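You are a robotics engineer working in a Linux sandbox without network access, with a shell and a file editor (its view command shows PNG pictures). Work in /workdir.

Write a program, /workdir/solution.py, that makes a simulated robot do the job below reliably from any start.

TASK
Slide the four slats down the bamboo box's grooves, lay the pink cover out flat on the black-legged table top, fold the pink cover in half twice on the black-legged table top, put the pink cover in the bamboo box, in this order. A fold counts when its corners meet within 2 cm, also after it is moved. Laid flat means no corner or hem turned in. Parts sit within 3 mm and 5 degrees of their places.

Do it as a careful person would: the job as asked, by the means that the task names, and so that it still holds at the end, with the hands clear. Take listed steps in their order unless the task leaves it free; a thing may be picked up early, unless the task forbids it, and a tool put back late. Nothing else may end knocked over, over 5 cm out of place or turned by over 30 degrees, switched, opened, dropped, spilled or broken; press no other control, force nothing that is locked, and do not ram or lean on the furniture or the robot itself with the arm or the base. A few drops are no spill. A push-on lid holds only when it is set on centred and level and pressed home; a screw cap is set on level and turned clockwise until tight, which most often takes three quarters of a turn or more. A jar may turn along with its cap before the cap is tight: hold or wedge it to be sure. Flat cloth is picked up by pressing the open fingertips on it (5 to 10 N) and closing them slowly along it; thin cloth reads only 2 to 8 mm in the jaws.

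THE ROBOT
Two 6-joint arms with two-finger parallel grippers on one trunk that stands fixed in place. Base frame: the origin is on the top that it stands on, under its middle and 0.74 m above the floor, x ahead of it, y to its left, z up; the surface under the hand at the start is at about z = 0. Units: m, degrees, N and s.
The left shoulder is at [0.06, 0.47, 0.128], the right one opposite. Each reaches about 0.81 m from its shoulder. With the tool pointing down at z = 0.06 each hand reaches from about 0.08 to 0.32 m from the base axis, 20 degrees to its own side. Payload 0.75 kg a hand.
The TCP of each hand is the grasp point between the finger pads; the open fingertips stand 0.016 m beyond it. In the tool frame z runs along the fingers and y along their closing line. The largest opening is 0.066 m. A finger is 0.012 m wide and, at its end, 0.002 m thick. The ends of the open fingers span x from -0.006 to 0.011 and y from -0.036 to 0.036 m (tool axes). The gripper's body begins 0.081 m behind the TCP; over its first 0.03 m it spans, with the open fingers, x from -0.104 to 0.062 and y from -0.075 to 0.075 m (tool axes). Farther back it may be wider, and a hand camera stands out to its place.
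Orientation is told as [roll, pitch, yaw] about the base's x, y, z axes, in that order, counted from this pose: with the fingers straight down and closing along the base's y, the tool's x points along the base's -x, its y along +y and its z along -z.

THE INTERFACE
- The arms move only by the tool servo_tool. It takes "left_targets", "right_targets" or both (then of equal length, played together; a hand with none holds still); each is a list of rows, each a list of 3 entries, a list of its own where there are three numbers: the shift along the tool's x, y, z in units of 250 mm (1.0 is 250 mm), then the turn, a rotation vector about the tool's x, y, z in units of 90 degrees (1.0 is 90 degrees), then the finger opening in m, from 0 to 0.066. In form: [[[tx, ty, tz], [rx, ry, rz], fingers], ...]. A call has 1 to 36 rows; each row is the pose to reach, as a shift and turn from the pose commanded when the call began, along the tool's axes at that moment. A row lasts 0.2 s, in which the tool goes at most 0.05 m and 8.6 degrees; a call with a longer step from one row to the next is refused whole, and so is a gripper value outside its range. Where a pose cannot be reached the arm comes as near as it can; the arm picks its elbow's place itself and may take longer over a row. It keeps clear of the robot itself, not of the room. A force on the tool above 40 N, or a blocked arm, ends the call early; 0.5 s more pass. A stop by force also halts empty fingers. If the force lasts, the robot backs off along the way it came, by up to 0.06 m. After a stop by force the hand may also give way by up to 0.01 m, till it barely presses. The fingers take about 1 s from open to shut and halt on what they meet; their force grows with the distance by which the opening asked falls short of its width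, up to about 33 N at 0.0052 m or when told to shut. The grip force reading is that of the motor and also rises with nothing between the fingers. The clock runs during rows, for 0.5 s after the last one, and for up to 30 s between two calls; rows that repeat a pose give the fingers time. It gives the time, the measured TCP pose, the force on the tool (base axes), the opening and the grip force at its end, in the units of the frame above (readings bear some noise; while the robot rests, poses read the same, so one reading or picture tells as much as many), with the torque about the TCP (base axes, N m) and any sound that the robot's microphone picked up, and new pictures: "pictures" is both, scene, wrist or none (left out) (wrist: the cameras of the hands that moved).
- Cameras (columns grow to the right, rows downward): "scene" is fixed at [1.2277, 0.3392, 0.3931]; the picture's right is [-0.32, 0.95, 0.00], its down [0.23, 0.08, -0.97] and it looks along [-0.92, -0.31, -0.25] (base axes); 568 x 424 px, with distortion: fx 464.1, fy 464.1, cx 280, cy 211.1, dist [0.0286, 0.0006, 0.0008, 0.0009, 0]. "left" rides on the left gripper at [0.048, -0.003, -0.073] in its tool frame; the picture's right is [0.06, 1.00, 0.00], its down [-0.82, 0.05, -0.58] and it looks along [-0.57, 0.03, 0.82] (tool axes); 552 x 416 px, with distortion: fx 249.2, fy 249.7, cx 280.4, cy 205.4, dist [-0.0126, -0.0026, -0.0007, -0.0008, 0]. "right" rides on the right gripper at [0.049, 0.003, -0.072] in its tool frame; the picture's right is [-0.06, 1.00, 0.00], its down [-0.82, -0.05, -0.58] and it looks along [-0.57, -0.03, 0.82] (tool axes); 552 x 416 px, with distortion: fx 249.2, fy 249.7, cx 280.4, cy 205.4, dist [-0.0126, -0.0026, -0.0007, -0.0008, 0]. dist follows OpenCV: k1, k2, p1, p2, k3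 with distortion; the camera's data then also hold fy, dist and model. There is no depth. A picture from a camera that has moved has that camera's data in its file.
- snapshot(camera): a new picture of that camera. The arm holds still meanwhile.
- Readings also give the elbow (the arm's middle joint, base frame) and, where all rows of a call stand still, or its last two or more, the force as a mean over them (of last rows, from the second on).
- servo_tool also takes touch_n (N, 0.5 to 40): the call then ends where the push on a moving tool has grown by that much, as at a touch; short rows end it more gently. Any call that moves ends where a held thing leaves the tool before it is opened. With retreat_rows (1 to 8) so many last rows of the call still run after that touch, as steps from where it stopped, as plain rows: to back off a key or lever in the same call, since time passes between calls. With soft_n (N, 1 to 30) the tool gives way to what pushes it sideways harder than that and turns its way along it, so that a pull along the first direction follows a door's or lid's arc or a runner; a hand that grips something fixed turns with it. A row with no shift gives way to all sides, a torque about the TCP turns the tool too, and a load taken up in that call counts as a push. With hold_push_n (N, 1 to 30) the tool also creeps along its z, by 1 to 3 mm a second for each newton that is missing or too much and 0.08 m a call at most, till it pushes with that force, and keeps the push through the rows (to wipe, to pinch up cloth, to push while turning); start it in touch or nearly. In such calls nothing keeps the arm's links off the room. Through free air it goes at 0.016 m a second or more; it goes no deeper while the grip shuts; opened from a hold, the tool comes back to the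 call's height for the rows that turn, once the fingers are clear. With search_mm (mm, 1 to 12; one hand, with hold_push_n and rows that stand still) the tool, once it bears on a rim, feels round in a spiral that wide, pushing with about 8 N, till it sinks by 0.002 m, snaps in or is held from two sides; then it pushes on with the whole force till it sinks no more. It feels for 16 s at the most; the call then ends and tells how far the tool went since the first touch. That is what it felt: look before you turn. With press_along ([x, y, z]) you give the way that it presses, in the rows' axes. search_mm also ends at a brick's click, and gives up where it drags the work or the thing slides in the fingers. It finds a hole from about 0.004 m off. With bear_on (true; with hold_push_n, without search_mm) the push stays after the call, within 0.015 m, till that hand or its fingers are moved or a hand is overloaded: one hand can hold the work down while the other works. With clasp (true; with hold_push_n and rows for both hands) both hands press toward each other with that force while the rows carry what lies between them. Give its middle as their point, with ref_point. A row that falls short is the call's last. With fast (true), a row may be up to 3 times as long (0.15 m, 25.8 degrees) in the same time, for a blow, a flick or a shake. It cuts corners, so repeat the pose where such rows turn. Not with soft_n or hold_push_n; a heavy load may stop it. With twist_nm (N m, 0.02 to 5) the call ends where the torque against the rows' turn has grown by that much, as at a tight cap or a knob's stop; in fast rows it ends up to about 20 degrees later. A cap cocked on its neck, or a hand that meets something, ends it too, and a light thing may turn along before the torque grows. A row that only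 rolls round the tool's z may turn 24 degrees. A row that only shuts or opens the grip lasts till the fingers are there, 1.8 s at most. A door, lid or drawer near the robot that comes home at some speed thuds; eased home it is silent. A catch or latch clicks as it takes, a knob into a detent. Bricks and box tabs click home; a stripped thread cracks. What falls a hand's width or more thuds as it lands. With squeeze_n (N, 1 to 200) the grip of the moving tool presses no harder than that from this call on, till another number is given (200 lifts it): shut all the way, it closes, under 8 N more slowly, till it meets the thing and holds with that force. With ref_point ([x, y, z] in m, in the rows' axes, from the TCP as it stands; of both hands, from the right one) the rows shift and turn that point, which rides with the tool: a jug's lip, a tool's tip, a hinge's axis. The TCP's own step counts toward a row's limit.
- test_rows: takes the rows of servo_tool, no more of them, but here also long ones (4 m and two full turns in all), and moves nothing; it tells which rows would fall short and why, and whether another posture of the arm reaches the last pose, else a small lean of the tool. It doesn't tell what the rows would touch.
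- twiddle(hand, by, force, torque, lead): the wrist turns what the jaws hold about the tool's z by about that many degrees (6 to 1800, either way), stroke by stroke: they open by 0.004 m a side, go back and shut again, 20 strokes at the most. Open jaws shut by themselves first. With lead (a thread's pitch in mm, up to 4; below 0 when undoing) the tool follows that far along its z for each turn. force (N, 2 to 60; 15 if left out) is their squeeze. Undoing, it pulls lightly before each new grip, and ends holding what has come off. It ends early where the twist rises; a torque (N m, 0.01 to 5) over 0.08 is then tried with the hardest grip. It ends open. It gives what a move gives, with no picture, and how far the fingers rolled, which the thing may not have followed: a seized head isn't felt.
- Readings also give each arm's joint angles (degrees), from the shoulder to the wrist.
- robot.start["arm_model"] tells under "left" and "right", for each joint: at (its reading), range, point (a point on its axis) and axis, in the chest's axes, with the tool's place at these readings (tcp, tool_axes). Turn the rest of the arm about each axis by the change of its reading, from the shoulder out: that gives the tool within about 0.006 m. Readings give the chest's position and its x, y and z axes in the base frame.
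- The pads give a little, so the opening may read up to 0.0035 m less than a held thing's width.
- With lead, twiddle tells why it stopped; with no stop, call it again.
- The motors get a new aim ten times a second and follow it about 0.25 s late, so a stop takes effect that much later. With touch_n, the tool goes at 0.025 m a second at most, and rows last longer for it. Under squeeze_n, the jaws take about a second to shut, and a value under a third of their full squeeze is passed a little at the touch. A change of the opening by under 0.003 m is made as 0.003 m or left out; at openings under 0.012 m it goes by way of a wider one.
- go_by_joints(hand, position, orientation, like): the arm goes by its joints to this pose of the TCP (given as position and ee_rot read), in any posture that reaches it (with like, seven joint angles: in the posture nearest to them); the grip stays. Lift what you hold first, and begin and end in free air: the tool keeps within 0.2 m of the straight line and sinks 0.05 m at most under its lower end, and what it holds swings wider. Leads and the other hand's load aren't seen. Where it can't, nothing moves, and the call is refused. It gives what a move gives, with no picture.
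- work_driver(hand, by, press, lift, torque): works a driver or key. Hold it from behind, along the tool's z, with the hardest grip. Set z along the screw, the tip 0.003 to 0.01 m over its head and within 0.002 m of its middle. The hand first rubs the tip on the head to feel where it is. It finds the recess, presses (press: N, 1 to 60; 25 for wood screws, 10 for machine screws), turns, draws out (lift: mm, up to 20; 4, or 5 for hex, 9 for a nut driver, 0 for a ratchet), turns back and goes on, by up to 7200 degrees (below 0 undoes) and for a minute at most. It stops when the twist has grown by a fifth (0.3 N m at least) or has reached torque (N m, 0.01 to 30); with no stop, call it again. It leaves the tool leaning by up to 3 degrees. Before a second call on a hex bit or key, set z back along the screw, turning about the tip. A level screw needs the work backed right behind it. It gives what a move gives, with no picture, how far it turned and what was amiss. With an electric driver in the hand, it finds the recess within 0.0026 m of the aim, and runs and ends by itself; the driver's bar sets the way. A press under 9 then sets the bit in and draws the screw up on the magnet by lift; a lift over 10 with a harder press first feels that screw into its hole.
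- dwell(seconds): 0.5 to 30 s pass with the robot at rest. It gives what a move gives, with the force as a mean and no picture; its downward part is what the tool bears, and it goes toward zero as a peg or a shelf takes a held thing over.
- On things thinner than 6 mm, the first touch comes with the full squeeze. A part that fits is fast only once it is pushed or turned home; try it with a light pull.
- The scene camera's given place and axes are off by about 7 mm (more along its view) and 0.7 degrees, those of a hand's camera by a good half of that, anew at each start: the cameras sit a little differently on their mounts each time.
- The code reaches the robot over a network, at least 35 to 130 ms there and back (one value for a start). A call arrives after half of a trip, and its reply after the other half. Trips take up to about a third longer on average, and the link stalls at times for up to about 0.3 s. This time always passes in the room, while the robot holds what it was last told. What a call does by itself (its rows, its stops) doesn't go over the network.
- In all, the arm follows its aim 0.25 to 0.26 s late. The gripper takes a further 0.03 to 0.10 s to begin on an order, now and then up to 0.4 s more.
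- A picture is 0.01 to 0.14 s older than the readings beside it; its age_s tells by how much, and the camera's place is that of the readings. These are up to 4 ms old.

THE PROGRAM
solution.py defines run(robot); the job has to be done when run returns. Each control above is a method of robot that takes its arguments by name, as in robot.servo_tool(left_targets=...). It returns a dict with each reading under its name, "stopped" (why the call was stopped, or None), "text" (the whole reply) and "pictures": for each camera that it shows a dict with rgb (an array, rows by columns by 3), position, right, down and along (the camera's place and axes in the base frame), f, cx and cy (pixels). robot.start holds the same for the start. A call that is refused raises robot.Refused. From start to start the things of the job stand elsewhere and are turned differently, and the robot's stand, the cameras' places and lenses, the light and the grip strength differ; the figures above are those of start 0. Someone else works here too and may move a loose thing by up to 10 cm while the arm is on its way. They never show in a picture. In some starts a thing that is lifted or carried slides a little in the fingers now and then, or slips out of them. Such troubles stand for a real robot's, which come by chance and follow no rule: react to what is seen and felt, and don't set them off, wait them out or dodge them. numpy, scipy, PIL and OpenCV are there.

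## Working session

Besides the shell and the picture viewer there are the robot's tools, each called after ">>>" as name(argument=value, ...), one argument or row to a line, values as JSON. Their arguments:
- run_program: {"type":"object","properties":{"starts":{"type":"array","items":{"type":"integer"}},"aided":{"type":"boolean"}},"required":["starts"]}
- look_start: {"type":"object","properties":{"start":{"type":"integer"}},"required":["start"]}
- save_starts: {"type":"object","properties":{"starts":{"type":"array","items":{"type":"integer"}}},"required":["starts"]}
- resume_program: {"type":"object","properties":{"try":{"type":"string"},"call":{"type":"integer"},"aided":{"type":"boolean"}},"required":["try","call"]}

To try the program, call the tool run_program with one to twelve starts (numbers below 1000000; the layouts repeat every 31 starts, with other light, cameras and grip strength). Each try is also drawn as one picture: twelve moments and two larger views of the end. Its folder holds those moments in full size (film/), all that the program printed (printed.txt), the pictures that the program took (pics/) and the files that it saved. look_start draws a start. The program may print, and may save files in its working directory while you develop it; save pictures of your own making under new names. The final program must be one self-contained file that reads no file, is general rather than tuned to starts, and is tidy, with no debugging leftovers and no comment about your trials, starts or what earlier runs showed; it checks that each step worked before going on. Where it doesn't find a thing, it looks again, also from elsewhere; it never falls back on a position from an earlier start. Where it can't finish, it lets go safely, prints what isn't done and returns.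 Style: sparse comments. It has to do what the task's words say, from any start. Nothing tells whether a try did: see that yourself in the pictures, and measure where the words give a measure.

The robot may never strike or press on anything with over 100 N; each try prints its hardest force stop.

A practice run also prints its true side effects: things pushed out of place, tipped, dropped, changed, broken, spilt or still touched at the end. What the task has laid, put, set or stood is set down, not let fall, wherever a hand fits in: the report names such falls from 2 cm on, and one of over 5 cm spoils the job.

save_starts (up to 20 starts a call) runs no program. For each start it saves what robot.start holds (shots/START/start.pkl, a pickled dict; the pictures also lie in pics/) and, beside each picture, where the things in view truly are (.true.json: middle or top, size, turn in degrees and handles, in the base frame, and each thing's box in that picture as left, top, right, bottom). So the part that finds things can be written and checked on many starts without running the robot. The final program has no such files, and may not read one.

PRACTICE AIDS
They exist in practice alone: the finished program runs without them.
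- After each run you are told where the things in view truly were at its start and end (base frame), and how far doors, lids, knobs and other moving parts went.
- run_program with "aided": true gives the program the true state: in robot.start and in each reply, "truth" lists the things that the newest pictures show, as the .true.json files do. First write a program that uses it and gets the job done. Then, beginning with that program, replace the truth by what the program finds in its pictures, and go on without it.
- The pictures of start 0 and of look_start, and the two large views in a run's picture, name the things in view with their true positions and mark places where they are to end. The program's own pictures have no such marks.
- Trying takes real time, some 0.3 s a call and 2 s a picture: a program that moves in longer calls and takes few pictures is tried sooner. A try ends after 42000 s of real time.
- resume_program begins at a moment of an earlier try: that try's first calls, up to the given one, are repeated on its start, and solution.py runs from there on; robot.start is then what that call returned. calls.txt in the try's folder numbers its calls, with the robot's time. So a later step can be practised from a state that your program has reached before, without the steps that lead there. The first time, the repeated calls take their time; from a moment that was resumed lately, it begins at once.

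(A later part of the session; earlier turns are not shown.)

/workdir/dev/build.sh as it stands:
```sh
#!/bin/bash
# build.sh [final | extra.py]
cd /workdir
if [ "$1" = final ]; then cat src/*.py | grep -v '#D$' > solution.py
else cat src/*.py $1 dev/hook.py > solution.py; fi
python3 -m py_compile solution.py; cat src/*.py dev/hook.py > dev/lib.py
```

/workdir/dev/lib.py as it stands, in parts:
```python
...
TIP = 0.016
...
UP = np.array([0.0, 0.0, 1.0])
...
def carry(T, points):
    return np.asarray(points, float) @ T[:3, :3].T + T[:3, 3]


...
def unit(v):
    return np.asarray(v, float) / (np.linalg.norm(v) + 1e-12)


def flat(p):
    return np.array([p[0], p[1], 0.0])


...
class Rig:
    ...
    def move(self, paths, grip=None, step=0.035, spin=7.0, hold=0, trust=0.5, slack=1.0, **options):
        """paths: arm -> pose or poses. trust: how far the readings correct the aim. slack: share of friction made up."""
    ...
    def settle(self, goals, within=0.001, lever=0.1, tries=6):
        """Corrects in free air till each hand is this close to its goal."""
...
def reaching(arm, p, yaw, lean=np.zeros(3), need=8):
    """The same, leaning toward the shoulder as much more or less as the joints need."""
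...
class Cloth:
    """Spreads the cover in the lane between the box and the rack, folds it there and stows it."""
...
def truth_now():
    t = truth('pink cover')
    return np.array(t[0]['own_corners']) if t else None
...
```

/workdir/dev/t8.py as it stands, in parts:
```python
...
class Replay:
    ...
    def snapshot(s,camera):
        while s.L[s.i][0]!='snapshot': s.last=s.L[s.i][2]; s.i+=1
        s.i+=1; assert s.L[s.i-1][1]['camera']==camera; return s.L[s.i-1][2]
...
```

>>> run_program(
  starts=[100,101,102,103,104,105,106,107,108,109,110,111],
  aided=false,
)

```text
start 100: the program ran to its end; ended at 608 s after 325 calls; force stops 0; side effects: none; picture: runs/064_start100/film.png
truly, at the start (base frame, m): side slat middle [0.324, 0.357, 0.034], turned -5.0 degrees; side slat middle [0.32, 0.308, 0.034], turned -5.0 degrees; side slat middle [0.316, 0.258, 0.034], turned -5.0 degrees; side slat middle [0.312, 0.208, 0.034], turned -5.0 degrees; pink cover middle [0.355, -0.059, 0.021], its own corners [[0.281, 0.054, 0.04], [0.318, -0.106, 0.003], [0.369, -0.193, 0.003], [0.449, 0.079, 0.01]], 32% lying open; bamboo box top [0.305, -0.4, 0.009], turned 0.0 degrees; bamboo box middle [0.305, -0.4, 0.031], turned -90.0 degrees; yellow t-shirt middle [0.594, -0.5, 0.035], its own corners (two of the hem, then the upper outer ends) [[0.513, -0.495, 0.002], [0.589, -0.477, 0.001], [0.61, -0.598, 0.001], [0.533, -0.427, 0.003]], the middle of its top edge [0.686, -0.552, 0.002], 17% lying open; slat insert middle [0.318, 0.283, 0.012], turned -95.0 degrees
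truly, at the end (base frame, m): side slat middle [0.311, -0.277, 0.035], turned -178.0 degrees; side slat middle [0.44, -0.398, 0.035], turned -88.0 degrees; side slat middle [0.19, -0.406, 0.035], turned -88.0 degrees; side slat middle [0.319, -0.526, 0.035], turned -178.0 degrees; pink cover middle [0.317, -0.404, 0.022], its own corners [[0.231, -0.484, 0.012], [0.23, -0.493, 0.034], [0.218, -0.492, 0.02], [0.222, -0.491, 0.016]], 26% lying open; black-legged table top top [0.29, -0.05, 0.0], turned -90.0 degrees; bamboo box top [0.315, -0.401, 0.009], turned 2.0 degrees; bamboo box middle [0.315, -0.401, 0.031], turned -88.0 degrees; slat insert middle [0.318, 0.283, 0.012], turned -95.0 degrees; yellow t-shirt middle [0.594, -0.5, 0.035], its own corners (two of the hem, then the upper outer ends) [[0.513, -0.495, 0.002], [0.589, -0.477, 0.001], [0.61, -0.598, 0.001], [0.533, -0.427, 0.003]], the middle of its top edge [0.686, -0.552, 0.002], 17% lying open

start 101: the program ran to its end; ended at 631 s after 336 calls; force stops 0; side effects: none; picture: runs/064_start101/film.png
truly, at the start (base frame, m): side slat middle [0.313, 0.353, 0.034], turned 14.0 degrees; side slat middle [0.325, 0.304, 0.034], turned 14.0 degrees; side slat middle [0.336, 0.256, 0.034], turned 14.0 degrees; side slat middle [0.348, 0.207, 0.034], turned 14.0 degrees; pink cover middle [0.355, -0.059, 0.021], its own corners [[0.281, 0.054, 0.04], [0.318, -0.106, 0.003], [0.369, -0.193, 0.003], [0.449, 0.079, 0.01]], 32% lying open; bamboo box top [0.305, -0.4, 0.009], turned 0.0 degrees; slat insert middle [0.331, 0.28, 0.012], turned -76.0 degrees; bamboo box middle [0.305, -0.4, 0.031], turned -90.0 degrees; yellow t-shirt middle [0.594, -0.5, 0.035], its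 own corners (two of the hem, then the upper outer ends) [[0.513, -0.495, 0.002], [0.589, -0.477, 0.001], [0.61, -0.598, 0.001], [0.533, -0.427, 0.003]], the middle of its top edge [0.686, -0.552, 0.002], 17% lying open
truly, at the end (base frame, m): side slat middle [0.32, -0.275, 0.035], turned -179.0 degrees; side slat middle [0.198, -0.402, 0.035], turned -89.0 degrees; side slat middle [0.448, -0.397, 0.035], turned -89.0 degrees; side slat middle [0.326, -0.525, 0.035], turned -179.0 degrees; pink cover middle [0.321, -0.405, 0.021], its own corners [[0.221, -0.487, 0.018], [0.226, -0.492, 0.026], [0.232, -0.495, 0.033], [0.235, -0.492, 0.012]], 26% lying open; black-legged table top top [0.29, -0.05, 0.0], turned -90.0 degrees; bamboo box top [0.323, -0.4, 0.009], turned 1.0 degrees; bamboo box middle [0.323, -0.4, 0.031], turned -89.0 degrees; slat insert middle [0.33, 0.298, 0.012], turned -77.0 degrees; yellow t-shirt middle [0.594, -0.5, 0.035], its own corners (two of the hem, then the upper outer ends) [[0.513, -0.495, 0.002], [0.589, -0.477, 0.001], [0.61, -0.598, 0.001], [0.533, -0.427, 0.003]], the middle of its top edge [0.686, -0.552, 0.002], 17% lying open

start 102: the program ran to its end; ended at 611 s after 322 calls; force stops 0; side effects: none; picture: runs/064_start102/film.png
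truly, at the start (base frame, m): side slat middle [0.268, 0.339, 0.034], turned 24.0 degrees; side slat middle [0.289, 0.293, 0.034], turned 24.0 degrees; side slat middle [0.309, 0.248, 0.034], turned 24.0 degrees; side slat middle [0.33, 0.202, 0.034], turned 24.0 degrees; pink cover middle [0.355, -0.059, 0.021], its own corners [[0.281, 0.054, 0.04], [0.318, -0.106, 0.003], [0.369, -0.193, 0.003], [0.449, 0.079, 0.01]], 32% lying open; black-legged table top top [0.29, -0.05, 0.0], turned -90.0 degrees; bamboo box top [0.305, -0.4, 0.009], turned 0.0 degrees; bamboo box middle [0.305, -0.4, 0.031], turned -90.0 degrees; yellow t-shirt middle [0.594, -0.5, 0.035], its own corners (two of the hem, then the upper outer ends) [[0.513, -0.495, 0.002], [0.589, -0.477, 0.001], [0.61, -0.598, 0.001], [0.533, -0.427, 0.003]], the middle of its top edge [0.686, -0.552, 0.002], 17% lying open; slat insert middle [0.299, 0.271, 0.012], turned -66.0 degrees
truly, at the end (base frame, m): side slat middle [0.31, -0.276, 0.035], turned -179.0 degrees; side slat middle [0.437, -0.397, 0.035], turned -89.0 degrees; side slat middle [0.188, -0.403, 0.035], turned -89.0 degrees; side slat middle [0.316, -0.526, 0.035], turned -179.0 degrees; pink cover middle [0.312, -0.405, 0.022], its own corners [[0.216, -0.494, 0.018], [0.217, -0.494, 0.024], [0.226, -0.497, 0.031], [0.227, -0.481, 0.012]], 25% lying open; black-legged table top top [0.29, -0.05, 0.0], turned -90.0 degrees; bamboo box top [0.312, -0.401, 0.009], turned 1.0 degrees; bamboo box middle [0.312, -0.401, 0.031], turned -89.0 degrees; slat insert middle [0.295, 0.301, 0.012], turned -65.0 degrees; yellow t-shirt middle [0.594, -0.5, 0.035], its own corners (two of the hem, then the upper outer ends) [[0.513, -0.495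, 0.002], [0.589, -0.477, 0.001], [0.61, -0.598, 0.001], [0.533, -0.427, 0.003]], the middle of its top edge [0.686, -0.552, 0.002], 17% lying open

start 103: the program ran to its end; ended at 584 s after 308 calls; force stops 0; side effects: none; picture: runs/064_start103/film.png
truly, at the start (base frame, m): side slat middle [0.313, 0.337, 0.034], turned 11.0 degrees; side slat middle [0.322, 0.288, 0.034], turned 11.0 degrees; side slat middle [0.331, 0.239, 0.034], turned 11.0 degrees; side slat middle [0.34, 0.19, 0.034], turned 11.0 degrees; pink cover middle [0.355, -0.059, 0.021], its own corners [[0.281, 0.054, 0.04], [0.318, -0.106, 0.003], [0.369, -0.193, 0.003], [0.449, 0.079, 0.01]], 32% lying open; black-legged table top top [0.29, -0.05, 0.0], turned -90.0 degrees; bamboo box top [0.305, -0.4, 0.009], turned 0.0 degrees; slat insert middle [0.327, 0.263, 0.012], turned -79.0 degrees; bamboo box middle [0.305, -0.4, 0.031], turned -90.0 degrees; yellow t-shirt middle [0.594, -0.5, 0.035], its own corners (two of the hem, then the upper outer ends) [[0.513, -0.495, 0.002], [0.589, -0.477, 0.001], [0.61, -0.598, 0.001], [0.533, -0.427, 0.003]], the middle of its top edge [0.686, -0.552, 0.002], 17% lying open
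truly, at the end (base frame, m): side slat middle [0.328, -0.277, 0.035], turned -180.0 degrees; side slat middle [0.203, -0.402, 0.035], turned -90.0 degrees; side slat middle [0.453, -0.401, 0.035], turned -90.0 degrees; side slat middle [0.33, -0.526, 0.035], turned -180.0 degrees; pink cover middle [0.33, -0.405, 0.023], its own corners [[0.243, -0.488, 0.012], [0.247, -0.496, 0.034], [0.233, -0.492, 0.024], [0.236, -0.49, 0.018]], 25% lying open; black-legged table top top [0.29, -0.05, 0.0], turned -90.0 degrees; bamboo box top [0.328, -0.401, 0.009], turned 0.0 degrees; bamboo box middle [0.328, -0.401, 0.031], turned -90.0 degrees; slat insert middle [0.326, 0.293, 0.012], turned -80.0 degrees; yellow t-shirt middle [0.594, -0.5, 0.035], its own corners (two of the hem, then the upper outer ends) [[0.513, -0.495, 0.002], [0.589, -0.477, 0.001], [0.61, -0.598, 0.001], [0.533, -0.427, 0.003]], the middle of its top edge [0.686, -0.552, 0.002], 17% lying open

start 104: the program ran to its end; ended at 634 s after 331 calls; force stops 0; side effects: none; picture: runs/064_start104/film.png
truly, at the start (base frame, m): side slat middle [0.304, 0.341, 0.034], turned -3.0 degrees; side slat middle [0.302, 0.291, 0.034], turned -3.0 degrees; side slat middle [0.299, 0.241, 0.034], turned -3.0 degrees; side slat middle [0.296, 0.191, 0.034], turned -3.0 degrees; pink cover middle [0.355, -0.059, 0.021], its own corners [[0.281, 0.054, 0.04], [0.318, -0.106, 0.003], [0.369, -0.193, 0.003], [0.449, 0.079, 0.01]], 32% lying open; black-legged table top top [0.29, -0.05, 0.0], turned -90.0 degrees; bamboo box top [0.305, -0.4, 0.009], turned 0.0 degrees; bamboo box middle [0.305, -0.4, 0.031], turned -90.0 degrees; yellow t-shirt middle [0.594, -0.5, 0.035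], its own corners (two of the hem, then the upper outer ends) [[0.513, -0.495, 0.002], [0.589, -0.477, 0.001], [0.61, -0.598, 0.001], [0.533, -0.427, 0.003]], the middle of its top edge [0.686, -0.552, 0.002], 17% lying open; slat insert middle [0.3, 0.266, 0.012], turned -93.0 degrees
truly, at the end (base frame, m): side slat middle [0.332, -0.277, 0.035], turned 179.0 degrees; side slat middle [0.455, -0.404, 0.035], turned -91.0 degrees; side slat middle [0.205, -0.4, 0.035], turned -91.0 degrees; side slat middle [0.328, -0.527, 0.035], turned 179.0 degrees; pink cover middle [0.328, -0.399, 0.022], its own corners [[0.241, -0.478, 0.012], [0.244, -0.487, 0.032], [0.23, -0.483, 0.022], [0.234, -0.484, 0.017]], 25% lying open; black-legged table top top [0.29, -0.05, 0.0], turned -90.0 degrees; bamboo box top [0.33, -0.402, 0.009], turned -1.0 degrees; bamboo box middle [0.33, -0.402, 0.031], turned -91.0 degrees; slat insert middle [0.301, 0.281, 0.012], turned -93.0 degrees; yellow t-shirt middle [0.594, -0.5, 0.035], its own corners (two of the hem, then the upper outer ends) [[0.513, -0.495, 0.002], [0.589, -0.477, 0.001], [0.61, -0.598, 0.001], [0.533, -0.427, 0.003]], the middle of its top edge [0.686, -0.552, 0.002], 17% lying open

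start 105: the program ran to its end; ended at 573 s after 310 calls; force stops 0; side effects: none; picture: runs/064_start105/film.png
truly, at the start (base frame, m): side slat middle [0.354, 0.337, 0.034], turned 8.0 degrees; side slat middle [0.361, 0.288, 0.034], turned 8.0 degrees; side slat middle [0.368, 0.238, 0.034], turned 8.0 degrees; side slat middle [0.375, 0.189, 0.034], turned 8.0 degrees; pink cover middle [0.355, -0.059, 0.021], its own corners [[0.281, 0.054, 0.04], [0.318, -0.106, 0.003], [0.369, -0.193, 0.003], [0.449, 0.079, 0.01]], 32% lying open; black-legged table top top [0.29, -0.05, 0.0], turned -90.0 degrees; bamboo box top [0.305, -0.4, 0.009], turned 0.0 degrees; bamboo box middle [0.305, -0.4, 0.031], turned -90.0 degrees; yellow t-shirt middle [0.594, -0.5, 0.035], its own corners (two of the hem, then the upper outer ends) [[0.513, -0.495, 0.002], [0.589, -0.477, 0.001], [0.61, -0.598, 0.001], [0.533, -0.427, 0.003]], the middle of its top edge [0.686, -0.552, 0.002], 17% lying open; slat insert middle [0.364, 0.263, 0.012], turned -82.0 degrees
truly, at the end (base frame, m): side slat middle [0.307, -0.273, 0.035], turned -179.0 degrees; side slat middle [0.184, -0.4, 0.035], turned -89.0 degrees; side slat middle [0.434, -0.395, 0.035], turned -89.0 degrees; side slat middle [0.312, -0.523, 0.035], turned -179.0 degrees; pink cover middle [0.307, -0.398, 0.021], its own corners [[0.225, -0.486, 0.012], [0.223, -0.488, 0.033], [0.211, -0.488, 0.021], [0.214, -0.489, 0.016]], 26% lying open; black-legged table top top [0.29, -0.05, 0.0], turned -90.0 degrees; bamboo box top [0.309, -0.398, 0.009], turned 1.0 degrees; bamboo box middle [0.309, -0.398, 0.031], turned -89.0 degrees; slat insert middle [0.364, 0.291, 0.012], turned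 -82.0 degrees; yellow t-shirt middle [0.594, -0.5, 0.035], its own corners (two of the hem, then the upper outer ends) [[0.513, -0.495, 0.002], [0.589, -0.477, 0.001], [0.61, -0.598, 0.001], [0.533, -0.427, 0.003]], the middle of its top edge [0.686, -0.552, 0.002], 17% lying open

start 106: the program ran to its end; ended at 1457 s after 687 calls; force stops 0; side effects: none; picture: runs/064_start106/film.png
truly, at the start (base frame, m): side slat middle [0.368, 0.353, 0.034], turned -1.0 degrees; side slat middle [0.367, 0.303, 0.034], turned -1.0 degrees; side slat middle [0.367, 0.253, 0.034], turned -1.0 degrees; side slat middle [0.366, 0.203, 0.034], turned -1.0 degrees; pink cover middle [0.355, -0.059, 0.021], its own corners [[0.281, 0.054, 0.04], [0.318, -0.106, 0.003], [0.369, -0.193, 0.003], [0.449, 0.079, 0.01]], 32% lying open; bamboo box top [0.305, -0.4, 0.009], turned 0.0 degrees; slat insert middle [0.367, 0.278, 0.012], turned -91.0 degrees; bamboo box middle [0.305, -0.4, 0.031], turned -90.0 degrees; yellow t-shirt middle [0.594, -0.5, 0.035], its own corners (two of the hem, then the upper outer ends) [[0.513, -0.495, 0.002], [0.589, -0.477, 0.001], [0.61, -0.598, 0.001], [0.533, -0.427, 0.003]], the middle of its top edge [0.686, -0.552, 0.002], 17% lying open
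truly, at the end (base frame, m): side slat middle [0.314, -0.278, 0.035], turned -178.0 degrees; side slat middle [0.442, -0.399, 0.035], turned -88.0 degrees; side slat middle [0.193, -0.407, 0.035], turned -88.0 degrees; side slat middle [0.322, -0.527, 0.035], turned -178.0 degrees; pink cover middle [0.313, -0.404, 0.023], its own corners [[0.221, -0.499, 0.022], [0.234, -0.5, 0.035], [0.231, -0.494, 0.013], [0.221, -0.49, 0.017]], 26% lying open; black-legged table top top [0.29, -0.05, 0.0], turned -90.0 degrees; bamboo box top [0.317, -0.403, 0.009], turned 2.0 degrees; bamboo box middle [0.317, -0.403, 0.031], turned -88.0 degrees; slat insert middle [0.367, 0.279, 0.012], turned -90.0 degrees; yellow t-shirt middle [0.594, -0.5, 0.035], its own corners (two of the hem, then the upper outer ends) [[0.513, -0.495, 0.002], [0.589, -0.477, 0.001], [0.61, -0.598, 0.001], [0.533, -0.427, 0.003]], the middle of its top edge [0.686, -0.552, 0.002], 17% lying open

start 107: the program ran to its end; ended at 1333 s after 614 calls; force stops 0; side effects: none; picture: runs/064_start107/film.png
truly, at the start (base frame, m): side slat middle [0.272, 0.335, 0.034], turned 15.0 degrees; side slat middle [0.285, 0.287, 0.034], turned 15.0 degrees; side slat middle [0.297, 0.239, 0.034], turned 15.0 degrees; side slat middle [0.31, 0.19, 0.034], turned 15.0 degrees; pink cover middle [0.355, -0.059, 0.021], its own corners [[0.281, 0.054, 0.04], [0.318, -0.106, 0.003], [0.369, -0.193, 0.003], [0.449, 0.079, 0.01]], 32% lying open; bamboo box top [0.305, -0.4, 0.009], turned 0.0 degrees; slat insert middle [0.291, 0.263, 0.012], turned -75.0 degrees; bamboo box middle [0.305, -0.4, 0.031], turned -90.0 degrees; yellow t-shirt middle [0.594, -0.5, 0.035], its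 own corners (two of the hem, then the upper outer ends) [[0.513, -0.495, 0.002], [0.589, -0.477, 0.001], [0.61, -0.598, 0.001], [0.533, -0.427, 0.003]], the middle of its top edge [0.686, -0.552, 0.002], 17% lying open
truly, at the end (base frame, m): side slat middle [0.312, -0.276, 0.035], turned -179.0 degrees; side slat middle [0.19, -0.403, 0.035], turned -89.0 degrees; side slat middle [0.439, -0.398, 0.035], turned -89.0 degrees; side slat middle [0.317, -0.526, 0.035], turned -179.0 degrees; pink cover middle [0.308, -0.397, 0.022], its own corners [[0.225, -0.492, 0.032], [0.218, -0.485, 0.012], [0.215, -0.477, 0.017], [0.221, -0.487, 0.028]], 26% lying open; black-legged table top top [0.29, -0.05, 0.0], turned -90.0 degrees; bamboo box top [0.314, -0.401, 0.009], turned 1.0 degrees; bamboo box middle [0.314, -0.401, 0.031], turned -89.0 degrees; slat insert middle [0.294, 0.299, 0.012], turned -75.0 degrees; yellow t-shirt middle [0.594, -0.5, 0.035], its own corners (two of the hem, then the upper outer ends) [[0.513, -0.495, 0.002], [0.589, -0.477, 0.001], [0.61, -0.598, 0.001], [0.533, -0.427, 0.003]], the middle of its top edge [0.686, -0.552, 0.002], 17% lying open

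start 108: the program ran to its end; ended at 580 s after 305 calls; force stops 0; side effects: none; picture: runs/064_start108/film.png
truly, at the start (base frame, m): side slat middle [0.342, 0.339, 0.034], turned -29.0 degrees; side slat middle [0.318, 0.295, 0.034], turned -29.0 degrees; side slat middle [0.294, 0.251, 0.034], turned -29.0 degrees; side slat middle [0.27, 0.207, 0.034], turned -29.0 degrees; pink cover middle [0.355, -0.059, 0.021], its own corners [[0.281, 0.054, 0.04], [0.318, -0.106, 0.003], [0.369, -0.193, 0.003], [0.449, 0.079, 0.01]], 32% lying open; black-legged table top top [0.29, -0.05, 0.0], turned -90.0 degrees; bamboo box top [0.305, -0.4, 0.009], turned 0.0 degrees; bamboo box middle [0.305, -0.4, 0.031], turned -90.0 degrees; yellow t-shirt middle [0.594, -0.5, 0.035], its own corners (two of the hem, then the upper outer ends) [[0.513, -0.495, 0.002], [0.589, -0.477, 0.001], [0.61, -0.598, 0.001], [0.533, -0.427, 0.003]], the middle of its top edge [0.686, -0.552, 0.002], 17% lying open; slat insert middle [0.306, 0.273, 0.012], turned -119.0 degrees
truly, at the end (base frame, m): side slat middle [0.325, -0.276, 0.035], turned 180.0 degrees; side slat middle [0.199, -0.4, 0.035], turned -90.0 degrees; side slat middle [0.449, -0.401, 0.035], turned -90.0 degrees; side slat middle [0.324, -0.526, 0.035], turned 180.0 degrees; pink cover middle [0.317, -0.406, 0.021], its own corners [[0.23, -0.498, 0.013], [0.235, -0.496, 0.033], [0.224, -0.494, 0.022], [0.222, -0.495, 0.015]], 25% lying open; black-legged table top top [0.29, -0.05, 0.0], turned -90.0 degrees; bamboo box top [0.324, -0.401, 0.009], turned 0.0 degrees; bamboo box middle [0.324, -0.401, 0.031], turned -90.0 degrees; slat insert middle [0.312, 0.302, 0.012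], turned -119.0 degrees; yellow t-shirt middle [0.594, -0.5, 0.035], its own corners (two of the hem, then the upper outer ends) [[0.513, -0.495, 0.002], [0.589, -0.477, 0.001], [0.61, -0.598, 0.001], [0.533, -0.427, 0.003]], the middle of its top edge [0.686, -0.552, 0.002], 17% lying open

start 109: the program ran to its end; ended at 579 s after 320 calls; force stops 0; side effects: none; picture: runs/064_start109/film.png
truly, at the start (base frame, m): side slat middle [0.27, 0.353, 0.034], turned 3.0 degrees; side slat middle [0.273, 0.303, 0.034], turned 3.0 degrees; side slat middle [0.276, 0.253, 0.034], turned 3.0 degrees; side slat middle [0.278, 0.203, 0.034], turned 3.0 degrees; pink cover middle [0.355, -0.059, 0.021], its own corners [[0.281, 0.054, 0.04], [0.318, -0.106, 0.003], [0.369, -0.193, 0.003], [0.449, 0.079, 0.01]], 32% lying open; black-legged table top top [0.29, -0.05, 0.0], turned -90.0 degrees; bamboo box top [0.305, -0.4, 0.009], turned 0.0 degrees; bamboo box middle [0.305, -0.4, 0.031], turned -90.0 degrees; yellow t-shirt middle [0.594, -0.5, 0.035], its own corners (two of the hem, then the upper outer ends) [[0.513, -0.495, 0.002], [0.589, -0.477, 0.001], [0.61, -0.598, 0.001], [0.533, -0.427, 0.003]], the middle of its top edge [0.686, -0.552, 0.002], 17% lying open; slat insert middle [0.274, 0.278, 0.012], turned -87.0 degrees
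truly, at the end (base frame, m): side slat middle [0.312, -0.276, 0.035], turned -179.0 degrees; side slat middle [0.19, -0.403, 0.035], turned -89.0 degrees; side slat middle [0.44, -0.397, 0.035], turned -89.0 degrees; side slat middle [0.318, -0.526, 0.035], turned -179.0 degrees; pink cover middle [0.309, -0.405, 0.022], its own corners [[0.229, -0.495, 0.012], [0.233, -0.503, 0.032], [0.219, -0.499, 0.021], [0.219, -0.492, 0.017]], 26% lying open; black-legged table top top [0.29, -0.05, 0.0], turned -90.0 degrees; bamboo box top [0.315, -0.4, 0.009], turned 1.0 degrees; bamboo box middle [0.315, -0.4, 0.031], turned -89.0 degrees; slat insert middle [0.274, 0.279, 0.012], turned -87.0 degrees; yellow t-shirt middle [0.594, -0.5, 0.035], its own corners (two of the hem, then the upper outer ends) [[0.513, -0.495, 0.002], [0.589, -0.477, 0.001], [0.61, -0.598, 0.001], [0.533, -0.427, 0.003]], the middle of its top edge [0.686, -0.552, 0.002], 17% lying open

start 110: the program ran to its end; ended at 613 s after 328 calls; force stops 0; side effects: none; picture: runs/064_start110/film.png
truly, at the start (base frame, m): side slat middle [0.383, 0.348, 0.034], turned -5.0 degrees; side slat middle [0.379, 0.299, 0.034], turned -5.0 degrees; side slat middle [0.374, 0.249, 0.034], turned -5.0 degrees; side slat middle [0.37, 0.199, 0.034], turned -5.0 degrees; pink cover middle [0.355, -0.059, 0.021], its own corners [[0.281, 0.054, 0.04], [0.318, -0.106, 0.003], [0.369, -0.193, 0.003], [0.449, 0.079, 0.01]], 32% lying open; bamboo box top [0.305, -0.4, 0.009], turned 0.0 degrees; slat insert middle [0.376, 0.274, 0.012], turned -95.0 degrees; bamboo box middle [0.305, -0.4, 0.031], turned -90.0 degrees; yellow t-shirt middle [0.594, -0.5, 0.035], its own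 corners (two of the hem, then the upper outer ends) [[0.513, -0.495, 0.002], [0.589, -0.477, 0.001], [0.61, -0.598, 0.001], [0.533, -0.427, 0.003]], the middle of its top edge [0.686, -0.552, 0.002], 17% lying open
truly, at the end (base frame, m): side slat middle [0.318, -0.274, 0.035], turned -180.0 degrees; side slat middle [0.194, -0.399, 0.035], turned -90.0 degrees; side slat middle [0.444, -0.399, 0.035], turned -90.0 degrees; side slat middle [0.319, -0.524, 0.035], turned 180.0 degrees; pink cover middle [0.318, -0.405, 0.022], its own corners [[0.229, -0.486, 0.012], [0.234, -0.489, 0.034], [0.22, -0.487, 0.023], [0.224, -0.492, 0.02]], 26% lying open; black-legged table top top [0.29, -0.05, 0.0], turned -90.0 degrees; bamboo box top [0.319, -0.399, 0.009], turned 0.0 degrees; bamboo box middle [0.319, -0.399, 0.031], turned -90.0 degrees; slat insert middle [0.376, 0.287, 0.012], turned -95.0 degrees; yellow t-shirt middle [0.594, -0.5, 0.035], its own corners (two of the hem, then the upper outer ends) [[0.513, -0.495, 0.002], [0.589, -0.477, 0.001], [0.61, -0.598, 0.001], [0.533, -0.427, 0.003]], the middle of its top edge [0.686, -0.552, 0.002], 17% lying open

start 111: the program ran to its end; ended at 583 s after 315 calls; force stops 0; side effects: none; picture: runs/064_start111/film.png
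truly, at the start (base frame, m): side slat middle [0.298, 0.335, 0.034], turned 4.0 degrees; side slat middle [0.301, 0.285, 0.034], turned 4.0 degrees; side slat middle [0.304, 0.235, 0.034], turned 4.0 degrees; side slat middle [0.308, 0.185, 0.034], turned 4.0 degrees; pink cover middle [0.355, -0.059, 0.021], its own corners [[0.281, 0.054, 0.04], [0.318, -0.106, 0.003], [0.369, -0.193, 0.003], [0.449, 0.079, 0.01]], 32% lying open; bamboo box top [0.305, -0.4, 0.009], turned 0.0 degrees; slat insert middle [0.303, 0.26, 0.012], turned -86.0 degrees; bamboo box middle [0.305, -0.4, 0.031], turned -90.0 degrees; yellow t-shirt middle [0.594, -0.5, 0.035], its own corners (two of the hem, then the upper outer ends) [[0.513, -0.495, 0.002], [0.589, -0.477, 0.001], [0.61, -0.598, 0.001], [0.533, -0.427, 0.003]], the middle of its top edge [0.686, -0.552, 0.002], 17% lying open
truly, at the end (base frame, m): side slat middle [0.317, -0.272, 0.035], turned -179.0 degrees; side slat middle [0.194, -0.398, 0.035], turned -89.0 degrees; side slat middle [0.444, -0.396, 0.035], turned -89.0 degrees; side slat middle [0.321, -0.522, 0.035], turned -180.0 degrees; pink cover middle [0.317, -0.396, 0.023], its own corners [[0.232, -0.481, 0.012], [0.236, -0.49, 0.034], [0.221, -0.489, 0.021], [0.223, -0.483, 0.017]], 25% lying open; black-legged table top top [0.29, -0.05, 0.0], turned -90.0 degrees; bamboo box top [0.319, -0.397, 0.009], turned 1.0 degrees; bamboo box middle [0.319, -0.397, 0.031], turned -89.0 degrees; slat insert middle [0.302, 0.282, 0.012], turned -87.0 degrees; yellow t-shirt middle [0.594, -0.5, 0.035], its own corners (two of the hem, then the upper outer ends) [[0.513, -0.495, 0.002], [0.589, -0.477, 0.001], [0.61, -0.598, 0.001], [0.533, -0.427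, 0.003]], the middle of its top edge [0.686, -0.552, 0.002], 17% lying open
```

```bash
cd /workdir && ls runs/064_start100 && cat runs/064_start1*/printed.txt | head; cp solution.py old/final_v1.py; python3 - <<'EOF'
import numpy as np, itertools
C={100:[[0.231, -0.484, 0.012], [0.23, -0.493, 0.034], [0.218, -0.492, 0.02], [0.222, -0.491, 0.016]],
101:[[0.221, -0.487, 0.018], [0.226, -0.492, 0.026], [0.232, -0.495, 0.033], [0.235, -0.492, 0.012]],
102:[[0.216, -0.494, 0.018], [0.217, -0.494, 0.024], [0.226, -0.497, 0.031], [0.227, -0.481, 0.012]],
103:[[0.243, -0.488, 0.012], [0.247, -0.496, 0.034], [0.233, -0.492, 0.024], [0.236, -0.49, 0.018]],
104:[[0.241, -0.478, 0.012], [0.244, -0.487, 0.032], [0.23, -0.483, 0.022], [0.234, -0.484, 0.017]],
105:[[0.225, -0.486, 0.012], [0.223, -0.488, 0.033], [0.211, -0.488, 0.021], [0.214, -0.489, 0.016]],
106:[[0.221, -0.499, 0.022], [0.234, -0.5, 0.035], [0.231, -0.494, 0.013], [0.221, -0.49, 0.017]],
107:[[0.225, -0.492, 0.032], [0.218, -0.485, 0.012], [0.215, -0.477, 0.017], [0.221, -0.487, 0.028]],
108:[[0.23, -0.498, 0.013], [0.235, -0.496, 0.033], [0.224, -0.494, 0.022], [0.222, -0.495, 0.015]],
109:[[0.229, -0.495, 0.012], [0.233, -0.503, 0.032], [0.219, -0.499, 0.021], [0.219, -0.492, 0.017]],
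110:[[0.229, -0.486, 0.012], [0.234, -0.489, 0.034], [0.22, -0.487, 0.023], [0.224, -0.492, 0.02]],
111:[[0.232, -0.481, 0.012], [0.236, -0.49, 0.034], [0.221, -0.489, 0.021], [0.223, -0.483, 0.017]]}
for s,c in C.items():
    c=np.array(c)*1e3; c=c[np.argsort(c[:,2])]; d=c[:,None]-c
    print(s,'level %.1f'%np.linalg.norm(d[...,:2],axis=2).max(),'3d %.1f'%np.linalg.norm(d,axis=2).max(),'neighbours 3d',np.linalg.norm(np.diff(c,axis=0),axis=1).round(1),'to mean 3d %.1f'%np.linalg.norm(c-c.mean(0),axis=1).max(),'z',c[:,2])
EOF
grep -h "^TRUE fold1\|^TRUE fold2\|^TRUE end" runs/058_start4[89]/dbg.txt runs/058_start5[0234]/dbg.txt | cut -c1-150
```

```text
calls.txt
film
film.png
pics
printed.txt
solution.py
100 level 15.3 3d 23.8 neighbours 3d [12.1  5.7 18.5] to mean 3d 14.6 z [12. 16. 20. 34.]
101 level 14.9 3d 21.4 neighbours 3d [16.  10.7  9.7] to mean 3d 12.1 z [12. 18. 26. 33.]
102 level 17.0 3d 24.9 neighbours 3d [18.1  6.1 11.8] to mean 3d 15.0 z [12. 18. 24. 31.]
103 level 14.6 3d 23.7 neighbours 3d [ 9.4  7.  17.7] to mean 3d 14.7 z [12. 18. 24. 34.]
104 level 14.6 3d 22.1 neighbours 3d [10.5  6.5 17.7] to mean 3d 13.7 z [12. 17. 22. 32.]
105 level 14.1 3d 21.2 neighbours 3d [12.1  5.9 17. ] to mean 3d 13.4 z [12. 16. 21. 33.]
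106 level 16.4 3d 24.4 neighbours 3d [11.5 10.3 18.4] to mean 3d 15.7 z [13. 17. 22. 35.]
107 level 18.0 3d 23.5 neighbours 3d [ 9.9 16.   7.5] to mean 3d 13.0 z [12. 17. 28. 32.]
108 level 13.0 3d 22.2 neighbours 3d [ 8.8  7.3 15.7] to mean 3d 14.2 z [13. 15. 22. 33.]
109 level 17.8 3d 23.3 neighbours 3d [11.6  8.1 18.2] to mean 3d 15.1 z [12. 17. 21. 32.]
110 level 14.1 3d 22.8 neighbours 3d [11.2  7.1 17.9] to mean 3d 13.8 z [12. 20. 23. 34.]
111 level 15.0 3d 24.1 neighbours 3d [10.5  7.5 19.9] to mean 3d 15.8 z [12. 17. 21. 34.]
TRUE fold1 [[127, 137, 5], [144, -240, 3], [138, -228, 19], [126, 142, 14]] 0.52 0.019 {}
TRUE fold2 [[132, -130, 3], [136, -128, 26], [121, -130, 15], [127, -132, 9]] 0.27 0.031 {}
TRUE end [[220, -492, 12], [222, -494, 35], [208, -495, 22], [211, -494, 17]] 0.26 0.044 {}
TRUE fold1 [[129, 140, 4], [145, -231, 3], [143, -223, 17], [128, 149, 14]] 0.51 0.017 {}
TRUE fold2 [[132, -120, 3], [135, -130, 27], [121, -129, 14], [127, -122, 9]] 0.27 0.037 {}
TRUE end [[223, -479, 12], [230, -493, 34], [214, -489, 22], [217, -482, 18]] 0.26 0.045 {}
TRUE fold1 [[125, 161, 4], [122, -218, 3], [115, -208, 14], [124, 164, 15]] 0.51 0.017 {}
TRUE fold2 [[132, -125, 3], [135, -126, 26], [121, -127, 15], [129, -127, 10]] 0.26 0.033 {}
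TRUE end [[222, -486, 12], [226, -492, 35], [210, -491, 22], [213, -490, 17]] 0.25 0.043 {}
TRUE fold1 [[130, 134, 5], [148, -241, 3], [143, -226, 13], [135, 145, 16]] 0.51 0.016 {}
TRUE fold2 [[136, -128, 3], [135, -126, 22], [124, -126, 13], [127, -125, 7]] 0.26 0.033 {}
TRUE end [[210, -493, 13], [213, -492, 31], [199, -490, 17], [200, -487, 12]] 0.26 0.042 {}
TRUE fold1 [[133, 166, 6], [119, -209, 3], [115, -197, 10], [135, 172, 15]] 0.51 0.016 {}
TRUE fold2 [[127, -129, 3], [126, -134, 25], [114, -130, 16], [121, -128, 10]] 0.27 0.032 {}
TRUE end [[228, -481, 12], [226, -488, 33], [214, -484, 24], [218, -482, 18]] 0.26 0.042 {}
TRUE fold1 [[128, 147, 7], [133, -230, 3], [130, -221, 16], [129, 154, 15]] 0.52 0.016 {}
TRUE fold2 [[123, -128, 4], [128, -129, 27], [112, -128, 16], [118, -127, 10]] 0.27 0.035 {}
TRUE end [[217, -486, 13], [222, -488, 33], [207, -486, 23], [208, -486, 18]] 0.25 0.045 {}
```

View /workdir/runs/064_start100/film.png

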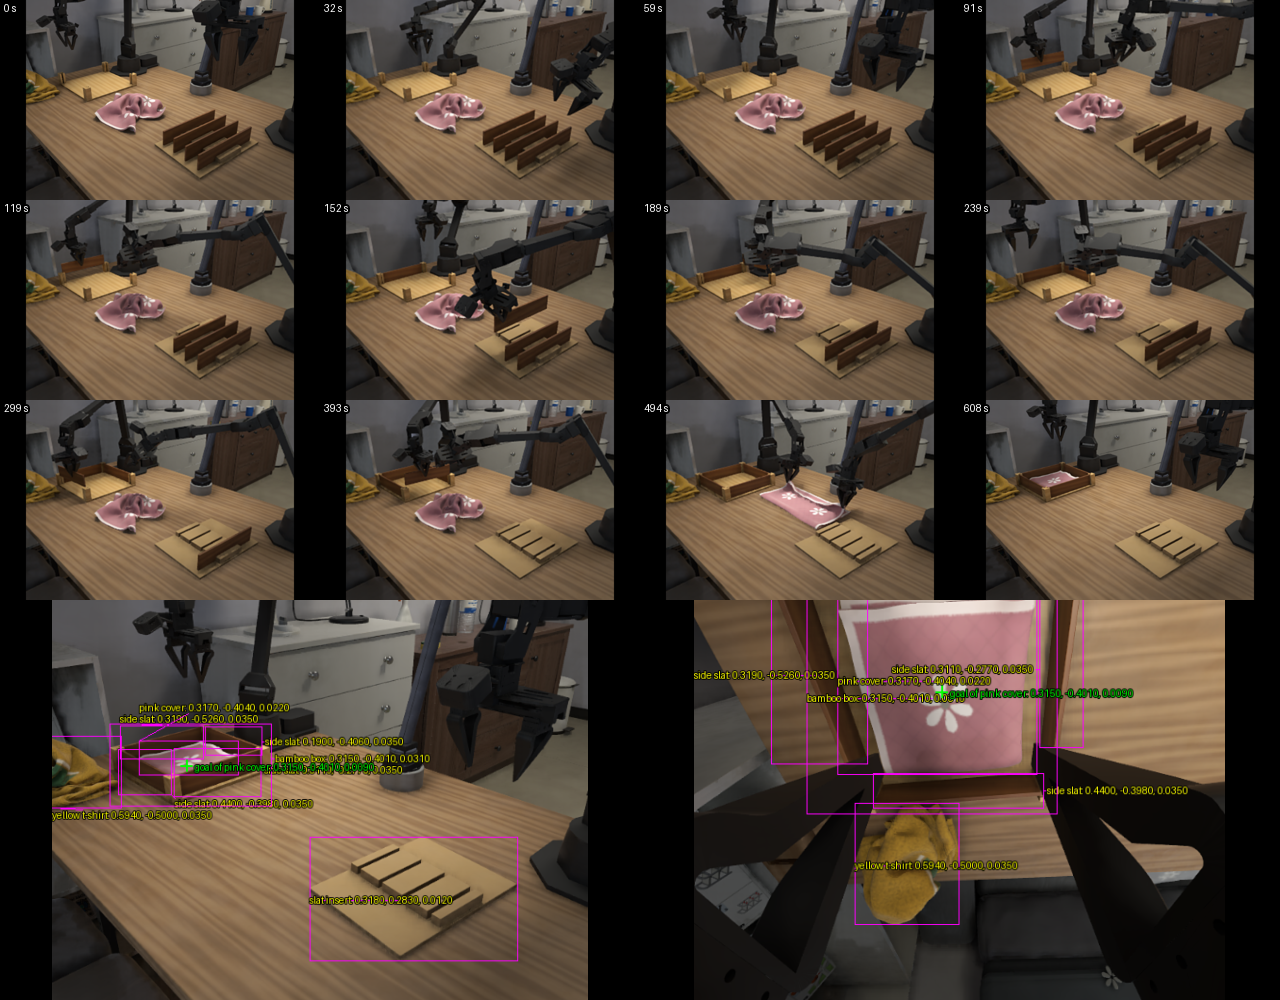

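```bash
cd /workdir && cat dev/resume.py exp/i2.py; grep -h "^MARK" runs/058_start48/dbg.txt runs/058_start49/dbg.txt runs/058_start50/dbg.txt; cat dev/fs.py; ls exp; grep -il "pat\b\|smooth\|iron" exp/*.py
```

```text
"""resume.py RUN MARK exp.py : builds solution.py that restores the mark and calls go(rig, site, extra) of exp.py"""
import sys,pickle,base64,subprocess
run,m,exp=sys.argv[1:4]
st=pickle.load(open(f'/workdir/runs/{run}/marks.pkl','rb'))[m]
open('/tmp/extra.py','w').write(open(exp).read()+f'''
import pickle as _p, base64 as _b
_ST = _p.loads(_b.b64decode({base64.b64encode(pickle.dumps(st))!r}))
_BASE = {st['call']}
def run(robot):
    rig, site = restore(robot, _ST)
    go(rig, site, _ST['extra'])
''')
subprocess.run(['/workdir/dev/build.sh','/tmp/extra.py']); print('try',run,'call',st['call'])
def closeups(rig, arm, p, poses, tag):
    ims = []; vs = []
    t = cloth_truth(tag)
    for yaw, pitch, d in poses:
        T = vantage(p, yaw, pitch, d); log('CU', yaw, pitch, round(arm.margin(T)), r1(T[:3, 3] * 1e3))
        rig.move({arm: T}, grip=OPEN, hold=2); v = rig.look(arm); vs.append(v)
        u = v.pixels(p).round().astype(int); im = cv2.resize(cv2.getRectSubPix(np.ascontiguousarray(v.rgb[..., ::-1]), (151, 151), tuple(map(float, u))), None, fx=3, fy=3, interpolation=cv2.INTER_CUBIC)
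        for q in v.pixels(t): cv2.circle(im, tuple(((q - u + 75.5) * 3).round().astype(int).tolist()), 2, (255, 0, 0), -1)
        ims.append(im)
    show('cu_' + tag, np.hstack(ims)); return vs
def go(rig, site, extra):
    cloth = Cloth(rig, site); cloth.lane = extra['lane']; cloth.lays = 1
    cover = cloth.look(0.018, 'fold2'); c = cover.corners(); arm = cloth.taker
    rig.move({cloth.giver: cloth.giver.rest})
    closeups(rig, arm, c[1] + 0.012 * UP, ((45, 22, 0.16), (45, -15, 0.17), (90, -25, 0.18), (20, -10, 0.17)), 'table')
    rig.move({arm: shift(z=0.1) @ arm.goal})
    cloth.stow(cover); cloth.is_stowed()
    p = carry(site.places['box'], [(x, y, 0.02) for x in (-0.09, 0.09) for y in (-0.09, 0.09)]); p = p[p[:, :2].sum(1).argmin()]
    closeups(rig, arm, p, ((45, 22, 0.19), (45, 5, 0.19), (90, 5, 0.19), (0, 5, 0.19)), 'box')
MARK flat0 261
MARK flat1 275
MARK fold1 292
MARK turned 302
MARK fold2 322
MARK end 345
MARK flat0 273
MARK flat1 289
MARK fold1 306
MARK turned 316
MARK fold2 336
MARK end 359
MARK flat0 239
MARK flat1 255
MARK fold1 272
MARK turned 282
MARK fold2 302
MARK end 325
"""fs.py RUNPREFIX [q]: per cycle, fold offsets by truth (layers ordered bottom..top) with the estimates"""
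import sys,glob,re,ast,numpy as np,itertools
np.set_printoptions(precision=1,suppress=True,linewidth=200)
A={}
for d in sorted([x for p in sys.argv[1].split(',') for x in glob.glob(f'/workdir/runs/{p}*')],key=lambda d:(d.split('/')[-1][:3],int(d.split('start')[1]))):
    out=[]; o=None; name=d.split('/')[-1].replace('start',''); lines=[]; lays=''; var=''
    for l in open(d+'/dbg.txt'):
        l=l.replace('np.float64','')
        if l.startswith('FETCH'): lays+='f'
        if l.startswith('LAID'): lays+='L'
        if l.startswith('SLIPPED'): out.append('SLIP')
        if l.startswith('VARIANT'): var=l.split()[1]
        if l.startswith('  STOP') and 'passed its limit' in l: out.append('STOP')
        if l.startswith('FOLDED'): e=ast.literal_eval(l[l.index('['):]); out.append('~%d,%d %d,%d'%tuple(np.round(e))); A.setdefault('est'+l[7],[]).append(e)
        if l.startswith('GAP'): out.append('~'+l.split()[1])
        m=re.match(r'TRUE (\S+) (\[\[.*\]\]) (\S+)',l)
        if not m: continue
        tag,c=m[1],np.array(ast.literal_eval(m[2]))
        if tag.startswith('flat'):
            m=c.mean(0); o=np.argsort([(np.degrees(np.arctan2(*(p-m)[1::-1]))-90)%360 for p in c])
            if any('|' in x for x in out): lines.append(out); out=[]
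        elif o is None: continue
        elif tag=='fold1':
            c=c[o]; u=(c[0]-c[1])[:2]/np.linalg.norm((c[0]-c[1])[:2]); R=np.array([[u[1],-u[0]],u]); e=np.r_[R@(c[3]-c[0])[:2],R@(c[2]-c[1])[:2]]
            out.append(var+' '+lays+' | 1: L%d,%d R%d,%d'%tuple(e.round())); lays=''; A.setdefault('1 '+var,[]).append(e)
        elif tag=='turned': c=c[o]; e=np.r_[(c[3]-c[0])[:2],(c[2]-c[1])[:2]]; A.setdefault('t',[]).append(e)
        elif tag in('fold2','end'):
            c=c[o][[0,3,2,1]]; e=c[1:]-c[0]; sp=max(np.linalg.norm((a-b)[:2]) for a,b in itertools.combinations(c,2))
            out.append(f'| {tag[0] if tag!="fold2" else 2}: '+' '.join('%d,%d'%tuple(x[:2]) for x in e)+f' [{sp:.0f}]'); A.setdefault(tag+' '+var,[]).append(np.r_[e[:,:2].ravel(),sp])
    if len(sys.argv)<3:
        for x in lines+[out+[lays]]: print(name,' '.join(x))
for k,v in sorted(A.items()):
    v=np.array(v); med=np.median(v,0); print(k,len(v),'med',med,'sd',np.sqrt(np.minimum((v-med)**2,15**2).mean(0)))
c0.py
c1.py
c2.py
c3.py
c4.py
c5.py
c6.py
c7.py
c8.py
c9.py
d0.py
d1.py
d2.py
e0.py
e1.py
f0.py
f1.py
f2.py
full.py
g1.py
g2.py
g3.py
g4.py
h0.py
h1.py
i1.py
i2.py
i3.py
loop.py
loop2.py
none.py
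self.py
slats.py
tstow.py
```

```bash
cd /workdir && cat > exp/p1.py <<'EOF'
def stack(rig, tag):
    rig.robot.snapshot(camera='scene')
    c = truth_now() * 1e3; c = c[np.argsort(c[:, 2])]
    print(tag, 'z', c[:, 2].round().astype(int).tolist(), 'xy', (c[1:, :2] - c[0, :2]).round().astype(int).tolist(), '3d %.1f' % np.linalg.norm(c[:, None] - c, axis=2).max())
    return c / 1e3
def go(rig, site, extra):
    cloth = Cloth(rig, site); cloth.lane = extra['lane']; arm = cloth.taker
    rig.move({cloth.giver: cloth.giver.rest})
    c = stack(rig, 'start')
    for inset, push in ((0.0, 5), (0.0, 15), (0.02, 10), (0.045, 10), (0.0, 25)):
        p = flat(c[3]) + (inset + 0.004) * unit((1, 1, 0))
        T = lambda z: reaching(arm, p + z * UP, 45)
        rig.move({arm: [T(0.1), T(0.045)]}, grip=0.0); rig.settle({arm: T(0.045)}, 0.0015, tries=3)
        rig.move({arm: T(0.022)}, step=0.004)
        rig.move({arm: T(0.022)}, hold=12, trust=0, hold_push_n=push)
        stack(rig, '  under %.0f' % (carry(arm.pose, (0, 0, TIP))[2] * 1e3))
        rig.move({arm: T(0.08)}, step=0.006, hold=3)
        c = stack(rig, 'pat %g %g' % (inset, push))
EOF
python3 dev/resume.py 058_start48 fold2 exp/p1.py
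```

```text
try 058_start48 call 322
```

>>> resume_program(
  try="058_start48",
  call=322,
  aided=true,
)

```text
start 48: the program ran to its end; ended at 678 s after 46 calls; force stops 0; side effects: none; picture: runs/065_start48/film.png
truly, at the start (base frame, m): side slat middle [0.383, 0.348, 0.034], turned -5.0 degrees; side slat middle [0.379, 0.299, 0.034], turned -5.0 degrees; side slat middle [0.374, 0.249, 0.034], turned -5.0 degrees; side slat middle [0.37, 0.199, 0.034], turned -5.0 degrees; pink cover middle [0.355, -0.059, 0.021], its own corners [[0.281, 0.054, 0.04], [0.318, -0.106, 0.003], [0.369, -0.193, 0.003], [0.449, 0.079, 0.01]], 32% lying open; bamboo box top [0.305, -0.4, 0.009], turned 0.0 degrees; bamboo box middle [0.305, -0.4, 0.031], turned -90.0 degrees; slat insert middle [0.376, 0.274, 0.012], turned -95.0 degrees; yellow t-shirt middle [0.594, -0.5, 0.035], its own corners (two of the hem, then the upper outer ends) [[0.513, -0.495, 0.002], [0.589, -0.477, 0.001], [0.61, -0.598, 0.001], [0.533, -0.427, 0.003]], the middle of its top edge [0.686, -0.552, 0.002], 17% lying open
truly, at the end (base frame, m): side slat middle [0.314, -0.281, 0.035], turned 179.0 degrees; side slat middle [0.185, -0.403, 0.035], turned -91.0 degrees; side slat middle [0.435, -0.408, 0.035], turned -91.0 degrees; side slat middle [0.307, -0.53, 0.035], turned 179.0 degrees; pink cover middle [0.221, -0.039, 0.011], its own corners [[0.134, -0.121, 0.003], [0.133, -0.124, 0.024], [0.122, -0.122, 0.015], [0.128, -0.122, 0.009]], 26% lying open; black-legged table top top [0.29, -0.05, 0.0], turned -90.0 degrees; bamboo box top [0.311, -0.406, 0.009], turned -1.0 degrees; slat insert middle [0.376, 0.282, 0.012], turned -95.0 degrees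; bamboo box middle [0.311, -0.406, 0.031], turned -91.0 degrees
start z [3, 9, 15, 26] xy [[-5, -2], [-11, 0], [4, 2]] 3d 23.4
  under 11 z [1, 4, 7, 9] xy [[-5, -1], [-11, 0], [2, 2]] 3d 13.3
pat 0 5 z [3, 9, 15, 25] xy [[-6, -1], [-11, 0], [2, 1]] 3d 22.1
  under 9 z [1, 3, 6, 7] xy [[-5, -1], [-11, -1], [1, 1]] 3d 12.2
pat 0 15 z [3, 9, 16, 24] xy [[-6, -2], [-11, 0], [1, 0]] 3d 21.0
  under 12 z [2, 5, 12, 18] xy [[-5, -2], [-10, 0], [2, 0]] 3d 16.1
pat 0.02 10 z [3, 9, 16, 25] xy [[-6, -2], [-12, 0], [1, -1]] 3d 22.0
  under 11 z [3, 11, 17, 27] xy [[-5, -1], [-10, 0], [5, 1]] 3d 24.5
pat 0.045 10 z [3, 9, 16, 25] xy [[-6, -1], [-12, 0], [0, -1]] 3d 22.0
  under 8 z [1, 2, 4, 6] xy [[-6, -1], [-11, -1], [0, -2]] 3d 11.4
pat 0 25 z [3, 9, 15, 24] xy [[-6, -1], [-12, -1], [-1, -3]] 3d 21.2
```

```bash
cd /workdir && dev/build.sh final && cmp solution.py old/final_v1.py && cmp solution.py runs/064_start100/solution.py && echo same; head -5 runs/064_start106/calls.txt; ls runs/064_start106/pics | wc -l; ls runs/064_start106/pics | head -8; cat runs/064_start10[67]/printed.txt
```

```text
same
1 2.2 s servo_tool
2 2.2 s snapshot
3 9.5 s snapshot
4 13.4 s servo_tool
5 13.5 s snapshot
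334
000_left.json
000_left.png
000_right.json
000_right.png
000_scene.json
000_scene.png
002_left.json
002_left.png
```

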